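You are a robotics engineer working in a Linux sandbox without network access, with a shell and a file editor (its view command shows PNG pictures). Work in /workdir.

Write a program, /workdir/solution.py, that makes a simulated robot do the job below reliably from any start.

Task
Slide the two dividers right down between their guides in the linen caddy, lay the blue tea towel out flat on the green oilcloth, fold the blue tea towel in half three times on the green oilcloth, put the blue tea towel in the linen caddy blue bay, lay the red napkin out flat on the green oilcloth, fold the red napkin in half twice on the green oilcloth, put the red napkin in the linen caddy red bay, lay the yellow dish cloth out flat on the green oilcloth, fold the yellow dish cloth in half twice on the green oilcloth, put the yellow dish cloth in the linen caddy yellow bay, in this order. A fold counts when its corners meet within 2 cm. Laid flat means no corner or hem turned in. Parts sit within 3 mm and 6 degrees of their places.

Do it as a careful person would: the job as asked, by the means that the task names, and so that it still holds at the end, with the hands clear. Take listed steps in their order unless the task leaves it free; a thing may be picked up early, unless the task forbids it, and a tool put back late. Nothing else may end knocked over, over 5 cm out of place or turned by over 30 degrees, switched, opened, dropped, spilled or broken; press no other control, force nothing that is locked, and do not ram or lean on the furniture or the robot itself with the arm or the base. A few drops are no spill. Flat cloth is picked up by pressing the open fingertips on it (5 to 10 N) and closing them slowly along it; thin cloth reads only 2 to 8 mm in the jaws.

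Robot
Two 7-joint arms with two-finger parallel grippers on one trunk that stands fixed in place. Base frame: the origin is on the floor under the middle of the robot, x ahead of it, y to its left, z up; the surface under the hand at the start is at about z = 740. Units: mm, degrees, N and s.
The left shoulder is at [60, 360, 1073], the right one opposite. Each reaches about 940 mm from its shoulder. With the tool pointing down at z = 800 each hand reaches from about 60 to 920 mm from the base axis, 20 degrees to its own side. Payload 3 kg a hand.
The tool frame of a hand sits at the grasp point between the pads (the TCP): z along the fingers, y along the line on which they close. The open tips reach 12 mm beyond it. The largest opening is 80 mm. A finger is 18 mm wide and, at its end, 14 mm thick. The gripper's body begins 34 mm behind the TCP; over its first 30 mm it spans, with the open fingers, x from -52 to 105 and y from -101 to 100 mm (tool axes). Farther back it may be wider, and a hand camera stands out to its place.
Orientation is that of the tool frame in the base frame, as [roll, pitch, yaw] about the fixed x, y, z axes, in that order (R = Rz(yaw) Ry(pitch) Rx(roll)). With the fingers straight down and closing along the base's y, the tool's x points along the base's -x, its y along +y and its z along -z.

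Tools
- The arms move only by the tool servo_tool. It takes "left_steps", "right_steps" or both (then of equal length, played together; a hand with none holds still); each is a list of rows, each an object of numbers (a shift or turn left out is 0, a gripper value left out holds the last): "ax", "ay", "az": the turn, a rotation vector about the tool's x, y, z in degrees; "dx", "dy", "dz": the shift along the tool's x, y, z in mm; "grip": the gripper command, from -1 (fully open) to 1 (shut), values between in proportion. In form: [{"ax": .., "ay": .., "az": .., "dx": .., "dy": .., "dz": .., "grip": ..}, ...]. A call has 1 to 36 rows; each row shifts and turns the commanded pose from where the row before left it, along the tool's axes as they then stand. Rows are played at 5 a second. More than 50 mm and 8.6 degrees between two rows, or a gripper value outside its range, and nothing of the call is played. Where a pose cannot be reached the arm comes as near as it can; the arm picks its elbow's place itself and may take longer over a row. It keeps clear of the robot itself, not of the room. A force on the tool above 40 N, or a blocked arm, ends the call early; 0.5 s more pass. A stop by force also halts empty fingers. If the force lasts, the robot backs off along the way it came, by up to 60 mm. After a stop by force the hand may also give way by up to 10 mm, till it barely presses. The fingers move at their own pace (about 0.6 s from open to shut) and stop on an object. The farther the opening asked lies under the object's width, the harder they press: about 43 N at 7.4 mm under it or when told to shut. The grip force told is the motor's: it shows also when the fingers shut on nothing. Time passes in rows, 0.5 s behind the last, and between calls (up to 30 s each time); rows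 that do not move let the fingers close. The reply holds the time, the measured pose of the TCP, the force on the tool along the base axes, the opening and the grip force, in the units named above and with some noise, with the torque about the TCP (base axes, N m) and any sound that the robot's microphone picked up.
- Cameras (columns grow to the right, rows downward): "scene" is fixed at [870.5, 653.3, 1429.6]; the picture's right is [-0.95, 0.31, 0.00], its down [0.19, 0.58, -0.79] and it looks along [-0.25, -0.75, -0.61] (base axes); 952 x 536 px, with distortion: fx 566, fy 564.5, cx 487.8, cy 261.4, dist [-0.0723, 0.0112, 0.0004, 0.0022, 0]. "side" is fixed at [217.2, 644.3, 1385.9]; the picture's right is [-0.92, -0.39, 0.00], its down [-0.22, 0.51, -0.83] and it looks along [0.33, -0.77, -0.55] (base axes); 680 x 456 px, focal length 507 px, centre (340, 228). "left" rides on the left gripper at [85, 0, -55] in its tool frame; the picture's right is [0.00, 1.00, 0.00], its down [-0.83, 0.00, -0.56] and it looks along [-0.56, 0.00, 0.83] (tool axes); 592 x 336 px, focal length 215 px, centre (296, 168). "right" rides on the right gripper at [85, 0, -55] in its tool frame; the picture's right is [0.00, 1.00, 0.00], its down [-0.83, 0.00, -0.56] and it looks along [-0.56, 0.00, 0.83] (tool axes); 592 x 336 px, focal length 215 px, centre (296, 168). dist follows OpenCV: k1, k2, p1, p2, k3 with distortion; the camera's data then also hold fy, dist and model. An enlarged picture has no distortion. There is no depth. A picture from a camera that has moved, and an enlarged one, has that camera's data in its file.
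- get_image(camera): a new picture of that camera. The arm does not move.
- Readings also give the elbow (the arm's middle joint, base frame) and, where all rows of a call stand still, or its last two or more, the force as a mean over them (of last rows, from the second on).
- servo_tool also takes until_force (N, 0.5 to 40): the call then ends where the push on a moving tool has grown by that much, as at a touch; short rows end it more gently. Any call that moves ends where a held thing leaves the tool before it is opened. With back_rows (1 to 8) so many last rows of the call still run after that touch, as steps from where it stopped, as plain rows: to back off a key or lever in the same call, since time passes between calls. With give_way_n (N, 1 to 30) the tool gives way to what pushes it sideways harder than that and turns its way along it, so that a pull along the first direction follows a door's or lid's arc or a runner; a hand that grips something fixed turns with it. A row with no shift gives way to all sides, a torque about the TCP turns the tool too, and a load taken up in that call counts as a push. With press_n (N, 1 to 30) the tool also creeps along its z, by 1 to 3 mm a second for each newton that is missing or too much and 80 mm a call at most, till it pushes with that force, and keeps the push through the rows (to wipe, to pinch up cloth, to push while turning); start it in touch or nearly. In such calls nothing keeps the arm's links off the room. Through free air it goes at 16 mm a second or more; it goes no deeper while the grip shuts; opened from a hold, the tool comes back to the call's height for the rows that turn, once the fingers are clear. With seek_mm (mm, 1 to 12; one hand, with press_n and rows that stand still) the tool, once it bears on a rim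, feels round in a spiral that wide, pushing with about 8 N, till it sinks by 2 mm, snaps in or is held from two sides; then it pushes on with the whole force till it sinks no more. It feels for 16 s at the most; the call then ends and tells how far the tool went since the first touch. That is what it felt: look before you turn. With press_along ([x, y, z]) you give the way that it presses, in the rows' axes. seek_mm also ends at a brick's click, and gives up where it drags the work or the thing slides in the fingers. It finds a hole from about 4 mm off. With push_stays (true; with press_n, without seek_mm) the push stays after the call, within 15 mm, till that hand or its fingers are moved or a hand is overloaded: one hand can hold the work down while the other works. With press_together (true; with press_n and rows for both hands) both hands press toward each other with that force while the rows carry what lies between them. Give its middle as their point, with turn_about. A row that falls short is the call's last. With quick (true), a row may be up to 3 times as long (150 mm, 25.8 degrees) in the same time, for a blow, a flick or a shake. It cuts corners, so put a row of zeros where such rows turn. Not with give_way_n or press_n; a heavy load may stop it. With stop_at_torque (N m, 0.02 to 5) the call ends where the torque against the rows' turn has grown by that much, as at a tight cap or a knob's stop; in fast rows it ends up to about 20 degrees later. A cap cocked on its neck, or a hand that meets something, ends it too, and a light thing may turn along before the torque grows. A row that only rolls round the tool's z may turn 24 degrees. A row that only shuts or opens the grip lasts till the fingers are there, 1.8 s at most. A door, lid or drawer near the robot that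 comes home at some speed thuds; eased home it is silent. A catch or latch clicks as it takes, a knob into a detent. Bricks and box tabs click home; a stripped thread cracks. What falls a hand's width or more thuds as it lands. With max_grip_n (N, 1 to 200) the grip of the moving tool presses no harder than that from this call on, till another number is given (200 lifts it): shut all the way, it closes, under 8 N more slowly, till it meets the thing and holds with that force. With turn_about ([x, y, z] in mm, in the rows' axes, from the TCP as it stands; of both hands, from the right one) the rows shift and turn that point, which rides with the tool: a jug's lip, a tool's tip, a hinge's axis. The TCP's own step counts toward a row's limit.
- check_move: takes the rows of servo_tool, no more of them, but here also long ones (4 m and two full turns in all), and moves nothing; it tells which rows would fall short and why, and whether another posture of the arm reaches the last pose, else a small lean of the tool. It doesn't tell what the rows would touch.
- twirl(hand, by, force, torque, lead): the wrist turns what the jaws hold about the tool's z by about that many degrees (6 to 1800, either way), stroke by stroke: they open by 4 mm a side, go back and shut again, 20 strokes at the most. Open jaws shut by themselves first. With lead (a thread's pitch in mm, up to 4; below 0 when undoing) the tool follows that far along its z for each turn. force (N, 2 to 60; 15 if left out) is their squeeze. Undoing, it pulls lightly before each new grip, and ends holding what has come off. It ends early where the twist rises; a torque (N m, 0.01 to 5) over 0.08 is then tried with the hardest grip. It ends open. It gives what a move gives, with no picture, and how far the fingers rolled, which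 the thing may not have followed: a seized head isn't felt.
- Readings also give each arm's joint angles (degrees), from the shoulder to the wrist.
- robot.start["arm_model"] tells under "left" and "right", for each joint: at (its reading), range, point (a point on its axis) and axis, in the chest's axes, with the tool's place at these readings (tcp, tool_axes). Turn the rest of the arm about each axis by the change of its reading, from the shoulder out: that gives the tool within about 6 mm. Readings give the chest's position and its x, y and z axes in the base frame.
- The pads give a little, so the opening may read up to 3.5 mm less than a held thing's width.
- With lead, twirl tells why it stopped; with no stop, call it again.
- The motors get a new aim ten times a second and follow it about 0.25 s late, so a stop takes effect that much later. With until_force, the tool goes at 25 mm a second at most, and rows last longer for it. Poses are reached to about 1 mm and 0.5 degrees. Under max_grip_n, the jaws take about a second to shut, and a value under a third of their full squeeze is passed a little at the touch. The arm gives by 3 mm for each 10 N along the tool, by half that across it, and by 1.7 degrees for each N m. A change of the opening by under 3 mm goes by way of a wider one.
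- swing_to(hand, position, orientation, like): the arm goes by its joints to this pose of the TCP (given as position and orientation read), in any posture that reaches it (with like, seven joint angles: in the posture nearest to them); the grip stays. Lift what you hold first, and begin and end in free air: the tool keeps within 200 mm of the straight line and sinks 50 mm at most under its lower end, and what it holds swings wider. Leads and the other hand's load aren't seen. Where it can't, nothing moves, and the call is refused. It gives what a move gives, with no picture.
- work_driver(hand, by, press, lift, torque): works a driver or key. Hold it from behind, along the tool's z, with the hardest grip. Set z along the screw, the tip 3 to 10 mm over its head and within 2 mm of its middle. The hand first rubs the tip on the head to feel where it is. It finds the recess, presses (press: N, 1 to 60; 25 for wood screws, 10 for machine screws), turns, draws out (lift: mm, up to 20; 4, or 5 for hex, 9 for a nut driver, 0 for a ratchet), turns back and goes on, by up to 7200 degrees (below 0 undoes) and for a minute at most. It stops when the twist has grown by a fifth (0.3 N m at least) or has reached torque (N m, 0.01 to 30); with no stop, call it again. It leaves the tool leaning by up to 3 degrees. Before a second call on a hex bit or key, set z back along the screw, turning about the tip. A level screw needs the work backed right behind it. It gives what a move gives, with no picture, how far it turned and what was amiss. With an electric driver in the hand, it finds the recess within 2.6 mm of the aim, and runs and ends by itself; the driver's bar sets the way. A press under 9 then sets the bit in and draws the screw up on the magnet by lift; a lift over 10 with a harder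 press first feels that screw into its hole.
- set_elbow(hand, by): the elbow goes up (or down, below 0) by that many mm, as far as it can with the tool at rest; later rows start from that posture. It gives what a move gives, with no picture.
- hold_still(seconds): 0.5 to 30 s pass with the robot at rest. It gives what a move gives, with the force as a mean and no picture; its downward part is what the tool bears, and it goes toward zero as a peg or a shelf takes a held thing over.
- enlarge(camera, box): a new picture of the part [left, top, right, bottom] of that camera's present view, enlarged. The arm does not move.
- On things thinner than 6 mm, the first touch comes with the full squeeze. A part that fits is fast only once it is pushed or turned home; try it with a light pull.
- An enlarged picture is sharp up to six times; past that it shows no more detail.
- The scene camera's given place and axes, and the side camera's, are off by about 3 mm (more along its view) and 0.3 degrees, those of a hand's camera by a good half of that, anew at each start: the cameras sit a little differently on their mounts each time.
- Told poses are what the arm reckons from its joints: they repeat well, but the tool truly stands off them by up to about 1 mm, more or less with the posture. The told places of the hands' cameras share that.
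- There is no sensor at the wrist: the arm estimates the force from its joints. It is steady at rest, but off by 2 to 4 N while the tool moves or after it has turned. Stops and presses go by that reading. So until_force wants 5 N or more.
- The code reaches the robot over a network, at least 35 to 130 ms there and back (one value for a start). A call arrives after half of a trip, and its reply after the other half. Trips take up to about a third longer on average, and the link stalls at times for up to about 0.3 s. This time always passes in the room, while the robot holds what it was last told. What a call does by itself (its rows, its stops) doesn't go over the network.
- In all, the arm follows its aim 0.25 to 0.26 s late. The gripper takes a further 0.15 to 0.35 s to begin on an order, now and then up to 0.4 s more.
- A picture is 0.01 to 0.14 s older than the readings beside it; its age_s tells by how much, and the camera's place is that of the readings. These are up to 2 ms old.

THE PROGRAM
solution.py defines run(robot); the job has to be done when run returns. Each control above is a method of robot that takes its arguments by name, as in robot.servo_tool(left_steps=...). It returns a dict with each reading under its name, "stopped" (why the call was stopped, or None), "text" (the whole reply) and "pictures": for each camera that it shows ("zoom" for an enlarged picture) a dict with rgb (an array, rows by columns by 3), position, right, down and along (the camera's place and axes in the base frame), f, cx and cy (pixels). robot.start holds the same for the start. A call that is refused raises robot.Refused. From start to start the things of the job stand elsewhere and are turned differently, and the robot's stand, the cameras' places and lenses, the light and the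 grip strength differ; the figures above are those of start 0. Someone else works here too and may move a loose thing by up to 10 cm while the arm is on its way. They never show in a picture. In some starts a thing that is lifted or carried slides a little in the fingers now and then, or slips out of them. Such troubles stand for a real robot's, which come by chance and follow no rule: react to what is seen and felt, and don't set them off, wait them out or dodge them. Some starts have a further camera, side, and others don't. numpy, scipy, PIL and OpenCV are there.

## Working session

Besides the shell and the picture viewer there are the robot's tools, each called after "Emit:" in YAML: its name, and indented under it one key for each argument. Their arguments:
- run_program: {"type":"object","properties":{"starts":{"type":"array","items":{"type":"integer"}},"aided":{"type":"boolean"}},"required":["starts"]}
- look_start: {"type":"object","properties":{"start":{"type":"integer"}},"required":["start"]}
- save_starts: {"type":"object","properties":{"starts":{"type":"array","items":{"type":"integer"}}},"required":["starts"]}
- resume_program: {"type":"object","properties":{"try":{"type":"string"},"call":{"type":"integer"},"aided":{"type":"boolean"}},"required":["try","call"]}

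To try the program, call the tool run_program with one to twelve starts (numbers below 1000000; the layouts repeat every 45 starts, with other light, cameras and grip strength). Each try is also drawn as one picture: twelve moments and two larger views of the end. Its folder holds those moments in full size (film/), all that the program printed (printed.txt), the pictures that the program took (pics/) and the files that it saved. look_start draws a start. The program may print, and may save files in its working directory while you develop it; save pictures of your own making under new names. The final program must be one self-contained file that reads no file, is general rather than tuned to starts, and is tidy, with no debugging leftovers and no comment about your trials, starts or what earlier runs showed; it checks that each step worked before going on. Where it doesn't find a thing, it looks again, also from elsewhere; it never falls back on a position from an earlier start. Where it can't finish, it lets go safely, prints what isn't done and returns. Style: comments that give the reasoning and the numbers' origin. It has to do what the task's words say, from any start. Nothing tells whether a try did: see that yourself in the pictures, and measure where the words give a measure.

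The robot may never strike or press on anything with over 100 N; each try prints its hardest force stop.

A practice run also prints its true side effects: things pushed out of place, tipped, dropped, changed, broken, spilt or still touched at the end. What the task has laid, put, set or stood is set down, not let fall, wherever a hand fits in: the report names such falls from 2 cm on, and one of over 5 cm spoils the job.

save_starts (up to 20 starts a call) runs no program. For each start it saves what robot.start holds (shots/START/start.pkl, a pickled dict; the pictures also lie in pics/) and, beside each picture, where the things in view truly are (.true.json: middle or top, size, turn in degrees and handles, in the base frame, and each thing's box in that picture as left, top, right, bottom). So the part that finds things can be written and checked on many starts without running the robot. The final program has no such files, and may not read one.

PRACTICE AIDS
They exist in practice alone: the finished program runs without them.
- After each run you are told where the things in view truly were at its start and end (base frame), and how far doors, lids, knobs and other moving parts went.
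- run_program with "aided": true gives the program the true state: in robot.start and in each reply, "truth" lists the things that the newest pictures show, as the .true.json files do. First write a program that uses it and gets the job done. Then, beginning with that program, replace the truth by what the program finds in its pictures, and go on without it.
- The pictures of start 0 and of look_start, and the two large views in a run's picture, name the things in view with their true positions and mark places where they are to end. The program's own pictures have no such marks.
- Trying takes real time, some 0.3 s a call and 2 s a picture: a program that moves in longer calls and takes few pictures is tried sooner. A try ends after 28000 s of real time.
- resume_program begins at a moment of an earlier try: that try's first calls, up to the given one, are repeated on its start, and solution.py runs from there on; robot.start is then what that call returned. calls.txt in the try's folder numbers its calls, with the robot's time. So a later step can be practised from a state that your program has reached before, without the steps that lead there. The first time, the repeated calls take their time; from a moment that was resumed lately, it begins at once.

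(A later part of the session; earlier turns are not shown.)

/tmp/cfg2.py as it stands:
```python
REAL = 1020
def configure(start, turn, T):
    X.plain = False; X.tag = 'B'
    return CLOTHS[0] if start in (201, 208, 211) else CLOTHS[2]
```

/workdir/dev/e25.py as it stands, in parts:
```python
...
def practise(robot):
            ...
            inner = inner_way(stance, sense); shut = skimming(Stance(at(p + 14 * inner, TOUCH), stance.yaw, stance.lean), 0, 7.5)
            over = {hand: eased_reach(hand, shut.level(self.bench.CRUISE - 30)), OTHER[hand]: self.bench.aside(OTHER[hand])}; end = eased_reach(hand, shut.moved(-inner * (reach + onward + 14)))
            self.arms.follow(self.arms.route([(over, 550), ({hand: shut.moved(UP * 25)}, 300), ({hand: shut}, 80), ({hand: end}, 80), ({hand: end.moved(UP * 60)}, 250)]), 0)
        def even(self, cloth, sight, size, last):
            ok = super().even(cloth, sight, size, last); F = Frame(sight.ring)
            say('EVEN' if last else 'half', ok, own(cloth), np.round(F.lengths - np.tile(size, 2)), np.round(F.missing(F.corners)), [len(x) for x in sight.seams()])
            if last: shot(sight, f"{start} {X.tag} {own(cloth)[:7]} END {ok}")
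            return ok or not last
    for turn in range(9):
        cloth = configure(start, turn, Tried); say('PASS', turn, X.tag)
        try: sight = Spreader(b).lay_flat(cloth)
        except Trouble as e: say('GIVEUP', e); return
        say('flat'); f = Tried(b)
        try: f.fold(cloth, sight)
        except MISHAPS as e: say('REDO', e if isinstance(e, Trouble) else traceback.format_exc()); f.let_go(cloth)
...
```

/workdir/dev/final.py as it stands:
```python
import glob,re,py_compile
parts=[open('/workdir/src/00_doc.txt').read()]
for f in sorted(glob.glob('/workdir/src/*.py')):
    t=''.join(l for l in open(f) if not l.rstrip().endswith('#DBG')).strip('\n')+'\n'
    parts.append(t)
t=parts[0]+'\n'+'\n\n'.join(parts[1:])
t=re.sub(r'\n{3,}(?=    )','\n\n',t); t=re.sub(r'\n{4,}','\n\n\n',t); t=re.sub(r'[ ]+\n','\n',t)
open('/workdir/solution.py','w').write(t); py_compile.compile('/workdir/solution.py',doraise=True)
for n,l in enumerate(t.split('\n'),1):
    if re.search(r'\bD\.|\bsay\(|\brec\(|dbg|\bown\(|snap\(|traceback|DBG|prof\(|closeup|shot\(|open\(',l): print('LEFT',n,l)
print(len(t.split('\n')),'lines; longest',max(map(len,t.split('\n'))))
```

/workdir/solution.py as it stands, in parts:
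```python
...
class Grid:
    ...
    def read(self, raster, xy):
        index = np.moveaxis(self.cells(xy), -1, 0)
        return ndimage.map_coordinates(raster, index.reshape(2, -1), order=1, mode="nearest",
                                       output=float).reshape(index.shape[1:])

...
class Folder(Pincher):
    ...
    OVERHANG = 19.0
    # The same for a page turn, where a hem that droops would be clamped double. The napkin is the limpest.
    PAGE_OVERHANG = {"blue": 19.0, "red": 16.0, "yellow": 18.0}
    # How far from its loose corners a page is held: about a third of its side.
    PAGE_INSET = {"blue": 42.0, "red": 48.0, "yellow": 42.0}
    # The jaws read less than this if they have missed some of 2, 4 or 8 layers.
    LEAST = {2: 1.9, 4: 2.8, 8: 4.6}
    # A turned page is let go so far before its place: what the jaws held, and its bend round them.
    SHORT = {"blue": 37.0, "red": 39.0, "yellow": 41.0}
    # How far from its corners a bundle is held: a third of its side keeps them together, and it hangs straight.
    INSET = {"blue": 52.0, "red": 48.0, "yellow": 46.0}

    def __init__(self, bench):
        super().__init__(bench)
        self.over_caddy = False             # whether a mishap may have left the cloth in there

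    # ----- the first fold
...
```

```bash
cd /workdir && for r in 074 076; do echo "run $r"; grep -h "SHORT" runs/${r}_start90/solution.py | cut -c1-160 | head -6; cat runs/${r}_start*/log.txt | grep -iE "yellow|err" | cut -c1-170 | grep -vi "laying\|STOP" | head -44; done
```

```text
run 074
            say('SHORT', {h: (t[-1].spot, t[-1].yaw, t[-1].lean, self.stance(h).spot, self.state[h + '_joint angles']) for h, t in tracks.items()})   #DBG
        self.carry_over(holds, reach + (self.bench.table_edge - overhang - opt('short', *SHORT[layers]), opt('aside', *ASIDE)), layers)
OVERHANG = (18,20); OVER_STOW=(19,21); BACK=(24,); ASIDE=(3,6); LAST=(38,); SWEEP=(4,8); LEAST={2:1.9,4:2.8,8:4.6}; SHORT = {2: (44,), 4: (40,)}; INSET=(42,); I
[9 t=8 r=8] bay yellow [ 633.7 -395.8] 0.0 155.0 173.0 0.99
[6 t=4 r=5] bay yellow [ 587.8 -447. ] 0.0 155.0 174.0 0.98
[579 t=895 r=2084] bay yellow [ 588.7 -446.5] 0.0 149.0 171.0 0.96
[680 t=1045 r=2439] bay yellow [ 588.2 -447.5] 0.0 151.0 174.0 0.96
[9 t=7 r=7] bay yellow [ 535.2 -446.2] 0.0 151.0 170.0 0.99
[62 t=74 r=66] bay yellow [ 539.2 -447. ] -0.53 154.3 172.4 0.97
[9 t=8 r=7] bay yellow [ 587. -496.] 0.0 153.0 171.0 0.97
[444 t=688 r=1583] bay yellow [ 590.5 -496. ] 0.0 147.0 172.0 0.93
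[569 t=890 r=1975] bay yellow [ 587.5 -496. ] 0.0 150.0 172.0 0.94
[6 t=6 r=5] bay yellow [ 588.5 -395. ] 0.0 153.0 172.0 0.99
[9 t=8 r=8] bay yellow [ 638.2 -445. ] 0.0 155.0 173.0 0.99
[693 t=1108 r=2579] bay yellow [ 638.8 -445.2] 0.0 152.0 174.0 0.96
[6 t=6 r=5] bay yellow [ 585.2 -394.5] 0.0 153.0 169.0 0.99
[9 t=8 r=8] bay yellow [ 635. -446.] 0.43 154.0 171.9 0.98
[70 t=84 r=83] bay yellow [ 635.  -446.9] 0.0 152.0 171.0 0.98
[738 t=1163 r=2704] bay yellow [ 639.1 -458.5] -0.91 146.3 172.0 0.94
[9 t=9 r=8] bay yellow [ 587.5 -495.2] 0.0 151.0 169.0 0.97
[30 t=42 r=40] bay yellow [ 588.2 -493.1] 0.0 152.0 169.0 0.98
[629 t=1036 r=2426] bay yellow [ 589.1 -502.6] 1.33 141.0 161.6 0.86
[806 t=1345 r=2977] bay yellow [ 588.6 -501.9] 1.85 142.6 162.9 0.88
[9 t=7 r=8] bay yellow [ 586.2 -496.2] 0.0 153.0 172.0 0.99
[435 t=698 r=1808] bay yellow [ 587.7 -495.2] 0.0 148.0 170.0 0.96
[557 t=897 r=2200] bay yellow [ 587.7 -495.2] 0.0 146.0 168.0 0.94
[9 t=8 r=8] bay yellow [ 587.  -497.5] 0.0 149.0 166.0 0.99
[662 t=1063 r=2505] bay yellow [ 588. -497.] 0.0 149.0 169.0 0.96
[820 t=1326 r=2986] bay yellow [ 588. -497.] 0.0 146.0 168.0 0.95
[9 t=9 r=9] bay yellow [ 535.5 -447. ] 0.0 156.0 175.0 0.97
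run 076
            say('SHORT', {h: (t[-1].spot, t[-1].yaw, t[-1].lean, self.stance(h).spot, self.state[h + '_joint angles']) for h, t in tracks.items()})   #DBG
    SHORT = {"blue": 37.0, "red": 42.0, "yellow": 38.0}
        D.opt.update(short=self.SHORT[cloth.colour], aside=2)                               #DBG
        self.carry_over(["right"], reach + (self.bench.table_edge - overhang - self.SHORT[cloth.colour], 2), layers)
[9 t=8 r=11] bay yellow [ 633.7 -395.8] 0.0 155.0 173.0 0.99
[6 t=6 r=7] bay yellow [ 587.8 -446.5] 0.0 155.0 175.0 0.98
[9 t=6 r=8] bay yellow [ 537.3 -446.1] -0.73 152.1 170.4 0.98
[51 t=58 r=81] bay yellow [ 536.4 -444.3] -0.91 151.9 172.5 0.97
[9 t=7 r=12] bay yellow [ 588.8 -496. ] 0.0 154.0 171.0 0.97
[6 t=6 r=7] bay yellow [ 589.  -395.5] 0.0 154.0 173.0 0.98
[9 t=6 r=11] bay yellow [ 638.2 -445.5] 0.0 155.0 173.0 0.99
[6 t=6 r=7] bay yellow [ 585.2 -394.5] 0.0 153.0 171.0 0.98
[9 t=8 r=12] bay yellow [ 635.2 -446.2] 0.0 154.0 171.0 0.99
[9 t=8 r=12] bay yellow [ 587.8 -495.2] 0.0 151.0 169.0 0.97
[590 t=978 r=2323] bay yellow [ 589.7 -495.2] 0.0 148.0 170.0 0.94
[9 t=6 r=12] bay yellow [ 587.  -495.2] 0.0 153.0 172.0 0.99
[9 t=6 r=9] bay yellow [ 587.5 -497. ] 0.0 149.0 166.0 0.99
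[47 t=57 r=81] bay yellow [ 586.8 -495.5] 0.0 150.0 169.0 0.98
[70 t=92 r=124] bay yellow [ 586.8 -496.2] 0.0 149.0 168.0 0.97
[9 t=8 r=13] bay yellow [ 534.2 -447.5] 0.0 156.0 174.0 0.98
[50 t=73 r=97] bay yellow [ 535.2 -447.2] 0.0 154.0 173.0 0.98
```

```bash
cd /workdir && f=$(grep -l '"yellow": 41.0' src/*.py) && sed -i 's/"yellow": 41.0}/"yellow": 36.0}/' $f && python3 dev/final.py && grep -n "SHORT = " solution.py && cp solution.py old/final_C.py && sed 's/for turn in range(9):/for turn in range(1):/' dev/e25.py > dev/e26.py && sed 's/REAL = 1020/REAL = 480/' /tmp/cfg2.py > /tmp/cfg3.py && cat old/final_C.py dev/e26.py /tmp/cfg3.py > solution.py && python3 -c "import ast;ast.parse(open('solution.py').read())"
```

```text
2449 lines; longest 144
2107:    SHORT = {"blue": 37.0, "red": 39.0, "yellow": 36.0}
```

Emit:
run_program:
  starts: [200,203,209,210,205]
  aided: true

```text
start 200: the program ran to its end; ended at 229 s after 136 calls; force stops 1, the hardest at 40 N; side effects: yellow cloth is still touched; picture: runs/080_start200/film.png
truly, at the start (base frame, mm): divider middle [810.0, -168.0, 769.0], turned 86.0 degrees; divider middle [860.0, -172.0, 769.0], turned 86.0 degrees; blue tea towel middle [624.0, -93.0, 759.0], its own corners [[606.0, -229.0, 750.0], [576.0, -111.0, 741.0], [646.0, 4.0, 741.0], [749.0, -137.0, 743.0]], 29% lying open; green oilcloth top [571.0, -90.0, 740.0], turned 90.0 degrees; linen caddy blue bay top [476.0, -445.0, 746.0], turned 90.0 degrees; red napkin middle [491.0, 202.0, 756.0], its own corners [[498.0, 127.0, 740.0], [579.0, 212.0, 745.0], [538.0, 331.0, 741.0], [406.0, 175.0, 741.0]], 33% lying open; linen caddy red bay top [814.0, -445.0, 746.0], turned 90.0 degrees; yellow dish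 cloth middle [773.0, 222.0, 759.0], its own corners [[870.0, 185.0, 758.0], [838.0, 237.0, 741.0], [750.0, 204.0, 781.0], [740.0, 134.0, 741.0]], 26% lying open; linen caddy yellow bay top [636.0, -445.0, 746.0], turned 90.0 degrees; linen caddy middle [654.0, -445.0, 762.0], turned -90.0 degrees; green baguette pizza middle [566.0, 461.0, 761.0], turned 88.0 degrees; serving board middle [566.0, 495.0, 746.0], turned 90.0 degrees; red baguette pizza middle [566.0, 529.0, 761.0], turned 93.0 degrees
truly, at the end (base frame, mm): divider middle [810.0, -168.0, 769.0], turned 86.0 degrees; divider middle [860.0, -172.0, 769.0], turned 86.0 degrees; blue tea towel middle [629.0, -442.0, 785.0], its own corners [[639.0, -479.0, 747.0], [582.0, -388.0, 747.0], [609.0, -418.0, 749.0], [697.0, -433.0, 747.0]], 14% lying open; green oilcloth top [571.0, -90.0, 740.0], turned 90.0 degrees; linen caddy blue bay top [476.0, -445.0, 746.0], turned 90.0 degrees; red napkin middle [491.0, 202.0, 756.0], its own corners [[498.0, 127.0, 740.0], [579.0, 212.0, 745.0], [538.0, 331.0, 741.0], [406.0, 175.0, 741.0]], 33% lying open; linen caddy red bay top [814.0, -445.0, 746.0], turned 90.0 degrees; yellow dish cloth middle [323.0, -90.0, 818.0], its own corners [[333.0, -221.0, 763.0], [317.0, 30.0, 763.0], [320.0, 40.0, 761.0], [320.0, -214.0, 763.0]], 14% lying open; linen caddy yellow bay top [636.0, -445.0, 746.0], turned 90.0 degrees; linen caddy middle [654.0, -445.0, 762.0], turned -90.0 degrees

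start 203: the program ran to its end; ended at 216 s after 140 calls; force stops 1, the hardest at 40 N; side effects: yellow cloth is still touched; picture: runs/080_start203/film.png
truly, at the start (base frame, mm): divider middle [789.0, -250.0, 769.0], turned 97.0 degrees; divider middle [839.0, -244.0, 769.0], turned 97.0 degrees; blue tea towel middle [580.0, -132.0, 760.0], its own corners [[587.0, -253.0, 750.0], [531.0, -157.0, 741.0], [535.0, -32.0, 750.0], [718.0, -145.0, 744.0]], 26% lying open; green oilcloth top [521.0, -140.0, 740.0], turned 90.0 degrees; linen caddy blue bay top [426.0, -495.0, 746.0], turned 90.0 degrees; red napkin middle [435.0, 163.0, 759.0], its own corners [[454.0, 109.0, 741.0], [503.0, 212.0, 761.0], [437.0, 303.0, 741.0], [349.0, 146.0, 748.0]], 37% lying open; linen caddy red bay top [764.0, -495.0, 746.0], turned 90.0 degrees; yellow dish cloth middle [672.0, 233.0, 755.0], its own corners [[773.0, 238.0, 749.0], [704.0, 286.0, 742.0], [600.0, 168.0, 741.0], [700.0, 118.0, 759.0]], 38% lying open; linen caddy yellow bay top [586.0, -495.0, 746.0], turned 90.0 degrees; green baguette pizza middle [516.0, 411.0, 761.0], turned 88.0 degrees; linen caddy middle [604.0, -495.0, 762.0], turned -90.0 degrees; serving board middle [516.0, 445.0, 746.0], turned 90.0 degrees; red baguette pizza middle [516.0, 479.0, 761.0], turned 93.0 degrees; divider stand middle [814.0, -247.0, 750.0], turned 97.0 degrees
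truly, at the end (base frame, mm): divider middle [789.0, -250.0, 769.0], turned 97.0 degrees; divider middle [839.0, -244.0, 769.0], turned 97.0 degrees; blue tea towel middle [580.0, -493.0, 772.0], its own corners [[566.0, -574.0, 747.0], [507.0, -511.0, 747.0], [561.0, -456.0, 750.0], [683.0, -474.0, 748.0]], 19% lying open; green oilcloth top [521.0, -140.0, 740.0], turned 90.0 degrees; linen caddy blue bay top [426.0, -495.0, 746.0], turned 90.0 degrees; red napkin middle [435.0, 163.0, 759.0], its own corners [[454.0, 109.0, 741.0], [503.0, 212.0, 761.0], [437.0, 303.0, 741.0], [349.0, 146.0, 748.0]], 37% lying open; linen caddy red bay top [764.0, -495.0, 746.0], turned 90.0 degrees; yellow dish cloth middle [459.0, -155.0, 745.0], its own corners [[460.0, 10.0, 744.0], [563.0, -132.0, 749.0], [441.0, -228.0, 749.0], [533.0, -145.0, 750.0]], 39% lying open; linen caddy yellow bay top [586.0, -495.0, 746.0], turned 90.0 degrees; linen caddy middle [604.0, -495.0, 762.0], turned -90.0 degrees; divider stand middle [814.0, -247.0, 750.0], turned 97.0 degrees; green baguette pizza middle [516.0, 411.0, 761.0], turned 88.0 degrees
truly, parts that move: pizza box inner wall turns from 90 (shut) to 0 (open) degrees: -0 at the start, -0 to -0 on the way, -0 at the end
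Laying the yellow dish cloth out anew: stopped in row 3 (right hand): the held thing left the tool; the commanded pose is now the measured one.

start 209: the program ran to its end; ended at 221 s after 125 calls; force stops 0; side effects: none; picture: runs/080_start209/film.png
truly, at the start (base frame, mm): divider middle [785.0, -145.0, 769.0], turned 73.0 degrees; divider middle [833.0, -160.0, 769.0], turned 73.0 degrees; blue tea towel middle [555.0, -49.0, 762.0], its own corners [[526.0, -179.0, 745.0], [508.0, -65.0, 741.0], [589.0, 26.0, 741.0], [626.0, -114.0, 752.0]], 26% lying open; green oilcloth top [521.0, -40.0, 740.0], turned 90.0 degrees; linen caddy blue bay top [426.0, -395.0, 746.0], turned 90.0 degrees; red napkin middle [455.0, 229.0, 756.0], its own corners [[463.0, 180.0, 741.0], [545.0, 257.0, 764.0], [454.0, 359.0, 741.0], [348.0, 197.0, 741.0]], 32% lying open; linen caddy red bay top [764.0, -395.0, 746.0], turned 90.0 degrees; yellow dish cloth middle [705.0, 264.0, 754.0], its own corners [[817.0, 304.0, 746.0], [759.0, 303.0, 741.0], [567.0, 241.0, 741.0], [720.0, 151.0, 742.0]], 41% lying open; linen caddy yellow bay top [586.0, -395.0, 746.0], turned 90.0 degrees; linen caddy middle [604.0, -395.0, 762.0], turned -90.0 degrees; green baguette pizza middle [516.0, 511.0, 761.0], turned 88.0 degrees; serving board middle [516.0, 545.0, 746.0], turned 90.0 degrees; red baguette pizza middle [516.0, 579.0, 761.0], turned 93.0 degrees; divider stand middle [809.0, -152.0, 750.0], turned 73.0 degrees
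truly, at the end (base frame, mm): divider middle [785.0, -145.0, 769.0], turned 73.0 degrees; divider middle [833.0, -160.0, 769.0], turned 73.0 degrees; blue tea towel middle [570.0, -386.0, 787.0], its own corners [[558.0, -409.0, 752.0], [519.0, -332.0, 747.0], [575.0, -434.0, 747.0], [621.0, -419.0, 747.0]], 15% lying open; green oilcloth top [521.0, -40.0, 740.0], turned 90.0 degrees; linen caddy blue bay top [426.0, -395.0, 746.0], turned 90.0 degrees; red napkin middle [455.0, 229.0, 756.0], its own corners [[463.0, 181.0, 741.0], [546.0, 258.0, 764.0], [454.0, 359.0, 741.0], [348.0, 197.0, 741.0]], 32% lying open; linen caddy red bay top [764.0, -395.0, 746.0], turned 90.0 degrees; yellow dish cloth middle [489.0, -35.0, 744.0], its own corners [[534.0, 25.0, 742.0], [562.0, 26.0, 741.0], [557.0, 25.0, 750.0], [526.0, 23.0, 741.0]], 30% lying open; linen caddy yellow bay top [586.0, -395.0, 746.0], turned 90.0 degrees; linen caddy middle [604.0, -395.0, 762.0], turned -90.0 degrees; divider stand middle [809.0, -152.0, 750.0], turned 73.0 degrees
truly, parts that move: pizza box inner wall turns from 90 (shut) to 0 (open) degrees: -0 at the start, -0 to -0 on the way, -0 at the end

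start 210: the program ran to its end; ended at 231 s after 144 calls; force stops 0; side effects: yellow cloth is still touched; picture: runs/080_start210/film.png
truly, at the start (base frame, mm): divider middle [839.0, -219.0, 769.0], turned 104.0 degrees; divider middle [887.0, -207.0, 769.0], turned 104.0 degrees; blue tea towel middle [550.0, -68.0, 759.0], its own corners [[501.0, -170.0, 747.0], [479.0, -66.0, 741.0], [539.0, 29.0, 741.0], [664.0, -146.0, 773.0]], 28% lying open; green oilcloth top [571.0, -90.0, 740.0], turned 90.0 degrees; linen caddy blue bay top [476.0, -445.0, 746.0], turned 90.0 degrees; red napkin middle [501.0, 231.0, 758.0], its own corners [[513.0, 190.0, 741.0], [564.0, 281.0, 757.0], [508.0, 374.0, 741.0], [432.0, 215.0, 741.0]], 39% lying open; linen caddy red bay top [814.0, -445.0, 746.0], turned 90.0 degrees; yellow dish cloth middle [753.0, 254.0, 759.0], its own corners [[856.0, 293.0, 745.0], [779.0, 308.0, 741.0], [713.0, 201.0, 752.0], [775.0, 163.0, 741.0]], 26% lying open; linen caddy yellow bay top [636.0, -445.0, 746.0], turned 90.0 degrees; linen caddy middle [654.0, -445.0, 762.0], turned -90.0 degrees; green baguette pizza middle [566.0, 461.0, 761.0], turned 88.0 degrees; divider stand middle [863.0, -213.0, 750.0], turned 104.0 degrees; serving board middle [566.0, 495.0, 746.0], turned 90.0 degrees; red baguette pizza middle [566.0, 529.0, 761.0], turned 93.0 degrees
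truly, at the end (base frame, mm): divider middle [839.0, -219.0, 769.0], turned 104.0 degrees; divider middle [887.0, -207.0, 769.0], turned 104.0 degrees; blue tea towel middle [612.0, -445.0, 774.0], its own corners [[608.0, -528.0, 747.0], [559.0, -464.0, 749.0], [618.0, -430.0, 749.0], [647.0, -483.0, 748.0]], 20% lying open; green oilcloth top [571.0, -90.0, 740.0], turned 90.0 degrees; linen caddy blue bay top [476.0, -445.0, 746.0], turned 90.0 degrees; red napkin middle [501.0, 231.0, 758.0], its own corners [[513.0, 190.0, 741.0], [564.0, 281.0, 757.0], [508.0, 374.0, 741.0], [432.0, 215.0, 741.0]], 39% lying open; linen caddy red bay top [814.0, -445.0, 746.0], turned 90.0 degrees; yellow dish cloth middle [518.0, -100.0, 742.0], its own corners [[395.0, 33.0, 741.0], [641.0, 20.0, 744.0], [644.0, -230.0, 741.0], [390.0, -217.0, 741.0]], 96% lying open; linen caddy yellow bay top [636.0, -445.0, 746.0], turned 90.0 degrees; linen caddy middle [654.0, -445.0, 762.0], turned -90.0 degrees; divider stand middle [863.0, -213.0, 750.0], turned 104.0 degrees
truly, parts that move: pizza box inner wall turns from 90 (shut) to 0 (open) degrees: -0 at the start, -0 to -0 on the way, -0 at the end; pizza box right front ear turns from 90 (shut) to 0 (open) degrees: -0 at the start, -0 to -0 on the way, -0 at the end

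start 205: the program ran to its end; ended at 186 s after 108 calls; force stops 0; side effects: none; picture: runs/080_start205/film.png
truly, at the start (base frame, mm): divider middle [811.0, -196.0, 769.0], turned 65.0 degrees; divider middle [856.0, -217.0, 769.0], turned 65.0 degrees; blue tea towel middle [578.0, -101.0, 760.0], its own corners [[538.0, -215.0, 741.0], [509.0, -92.0, 741.0], [642.0, -18.0, 741.0], [703.0, -141.0, 741.0]], 25% lying open; green oilcloth top [571.0, -90.0, 740.0], turned 90.0 degrees; linen caddy blue bay top [476.0, -445.0, 746.0], turned 90.0 degrees; red napkin middle [494.0, 221.0, 758.0], its own corners [[509.0, 120.0, 741.0], [576.0, 211.0, 767.0], [524.0, 349.0, 741.0], [407.0, 183.0, 741.0]], 31% lying open; linen caddy red bay top [814.0, -445.0, 746.0], turned 90.0 degrees; yellow dish cloth middle [733.0, 219.0, 753.0], its own corners [[851.0, 206.0, 746.0], [799.0, 231.0, 741.0], [650.0, 177.0, 741.0], [729.0, 105.0, 743.0]], 40% lying open; linen caddy yellow bay top [636.0, -445.0, 746.0], turned 90.0 degrees; linen caddy middle [654.0, -445.0, 762.0], turned -90.0 degrees; divider stand middle [834.0, -207.0, 750.0], turned 65.0 degrees; green baguette pizza middle [566.0, 461.0, 761.0], turned 88.0 degrees; serving board middle [566.0, 495.0, 746.0], turned 90.0 degrees; red baguette pizza middle [566.0, 529.0, 761.0], turned 93.0 degrees
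truly, at the end (base frame, mm): divider middle [811.0, -196.0, 769.0], turned 65.0 degrees; divider middle [856.0, -217.0, 769.0], turned 65.0 degrees; blue tea towel middle [641.0, -442.0, 775.0], its own corners [[601.0, -497.0, 747.0], [572.0, -382.0, 747.0], [699.0, -446.0, 747.0], [707.0, -441.0, 747.0]], 18% lying open; green oilcloth top [571.0, -90.0, 740.0], turned 90.0 degrees; linen caddy blue bay top [476.0, -445.0, 746.0], turned 90.0 degrees; red napkin middle [494.0, 221.0, 758.0], its own corners [[509.0, 120.0, 741.0], [576.0, 211.0, 767.0], [524.0, 349.0, 741.0], [407.0, 183.0, 741.0]], 31% lying open; linen caddy red bay top [814.0, -445.0, 746.0], turned 90.0 degrees; yellow dish cloth middle [536.0, -94.0, 744.0], its own corners [[597.0, -36.0, 741.0], [595.0, -37.0, 743.0], [601.0, -40.0, 743.0], [592.0, -40.0, 756.0]], 27% lying open; linen caddy yellow bay top [636.0, -445.0, 746.0], turned 90.0 degrees; linen caddy middle [654.0, -445.0, 762.0], turned -90.0 degrees; divider stand middle [834.0, -207.0, 750.0], turned 65.0 degrees
```

```bash
cd /workdir && cp old/final_C.py solution.py && for d in runs/080_start*; do echo "== $d"; grep -E "flat|brush|before|EVEN|half|REDO|CRASH|GIVEUP|CUT" $d/log.txt | cut -c1-170 | tail -8; done
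```

```text
== runs/080_start200
[t=209 r=449] flat
[t=229 r=480] CUT
== runs/080_start203
[t=216 r=482] CUT
== runs/080_start205
[t=122 r=254] flat
[t=150 r=305] half True err 258 top 6 [[0, 130, 1], [0, 126, 3], [1, -128, 3], [0, -128, 1]] [ 3. -0.  4.  1.] [1. 2. 4. 5.] [0, 0]
[t=186 r=377] EVEN True err 9 top 16 [[1, 2, 1], [-1, 1, 3], [5, -2, 3], [-4, -2, 16]] [3. 8. 3. 1.] [2. 6. 3. 4.] [0, 0]
== runs/080_start209
[t=156 r=311] flat
[t=185 r=361] half True err 262 top 7 [[1, 132, 5], [-1, -125, 4], [0, -130, 1], [1, 122, 1]] [-2. -0.  3. -1.] [2. 1. 3. 4.] [0, 0]
[t=218 r=424] EVEN False err 36 top 16 [[-11, 0, 2], [17, 1, 1], [12, 0, 10], [-19, -2, 1]] [-5. 19. -2. 17.] [5. 3. 3. 4.] [21, 43]
[t=218 r=424] REDO a fold of the yellow dish cloth came out uneven
== runs/080_start210
[t=231 r=482] CUT
```

```bash
cd /workdir && f=$(grep -l '"yellow": 36.0' src/*.py) && sed -i 's/"yellow": 36.0}/"yellow": 38.0}/' $f && python3 dev/final.py && diff solution.py old/final_C.py; grep -nE "#DBG|truth|open\(|imwrite|practise|traceback" solution.py | head; python3 -c "import solution; print('ok', callable(solution.run))"; tail -4 solution.py
```

```text
2449 lines; longest 144
2107c2107
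<     SHORT = {"blue": 37.0, "red": 39.0, "yellow": 38.0}
---
>     SHORT = {"blue": 37.0, "red": 39.0, "yellow": 36.0}
ok True
    # Every step sets down what it holds before it gives up, so the hands only have to go clear.
    if bench.bays:
        with contextlib.suppress(Trouble):
            bench.withdraw()
```

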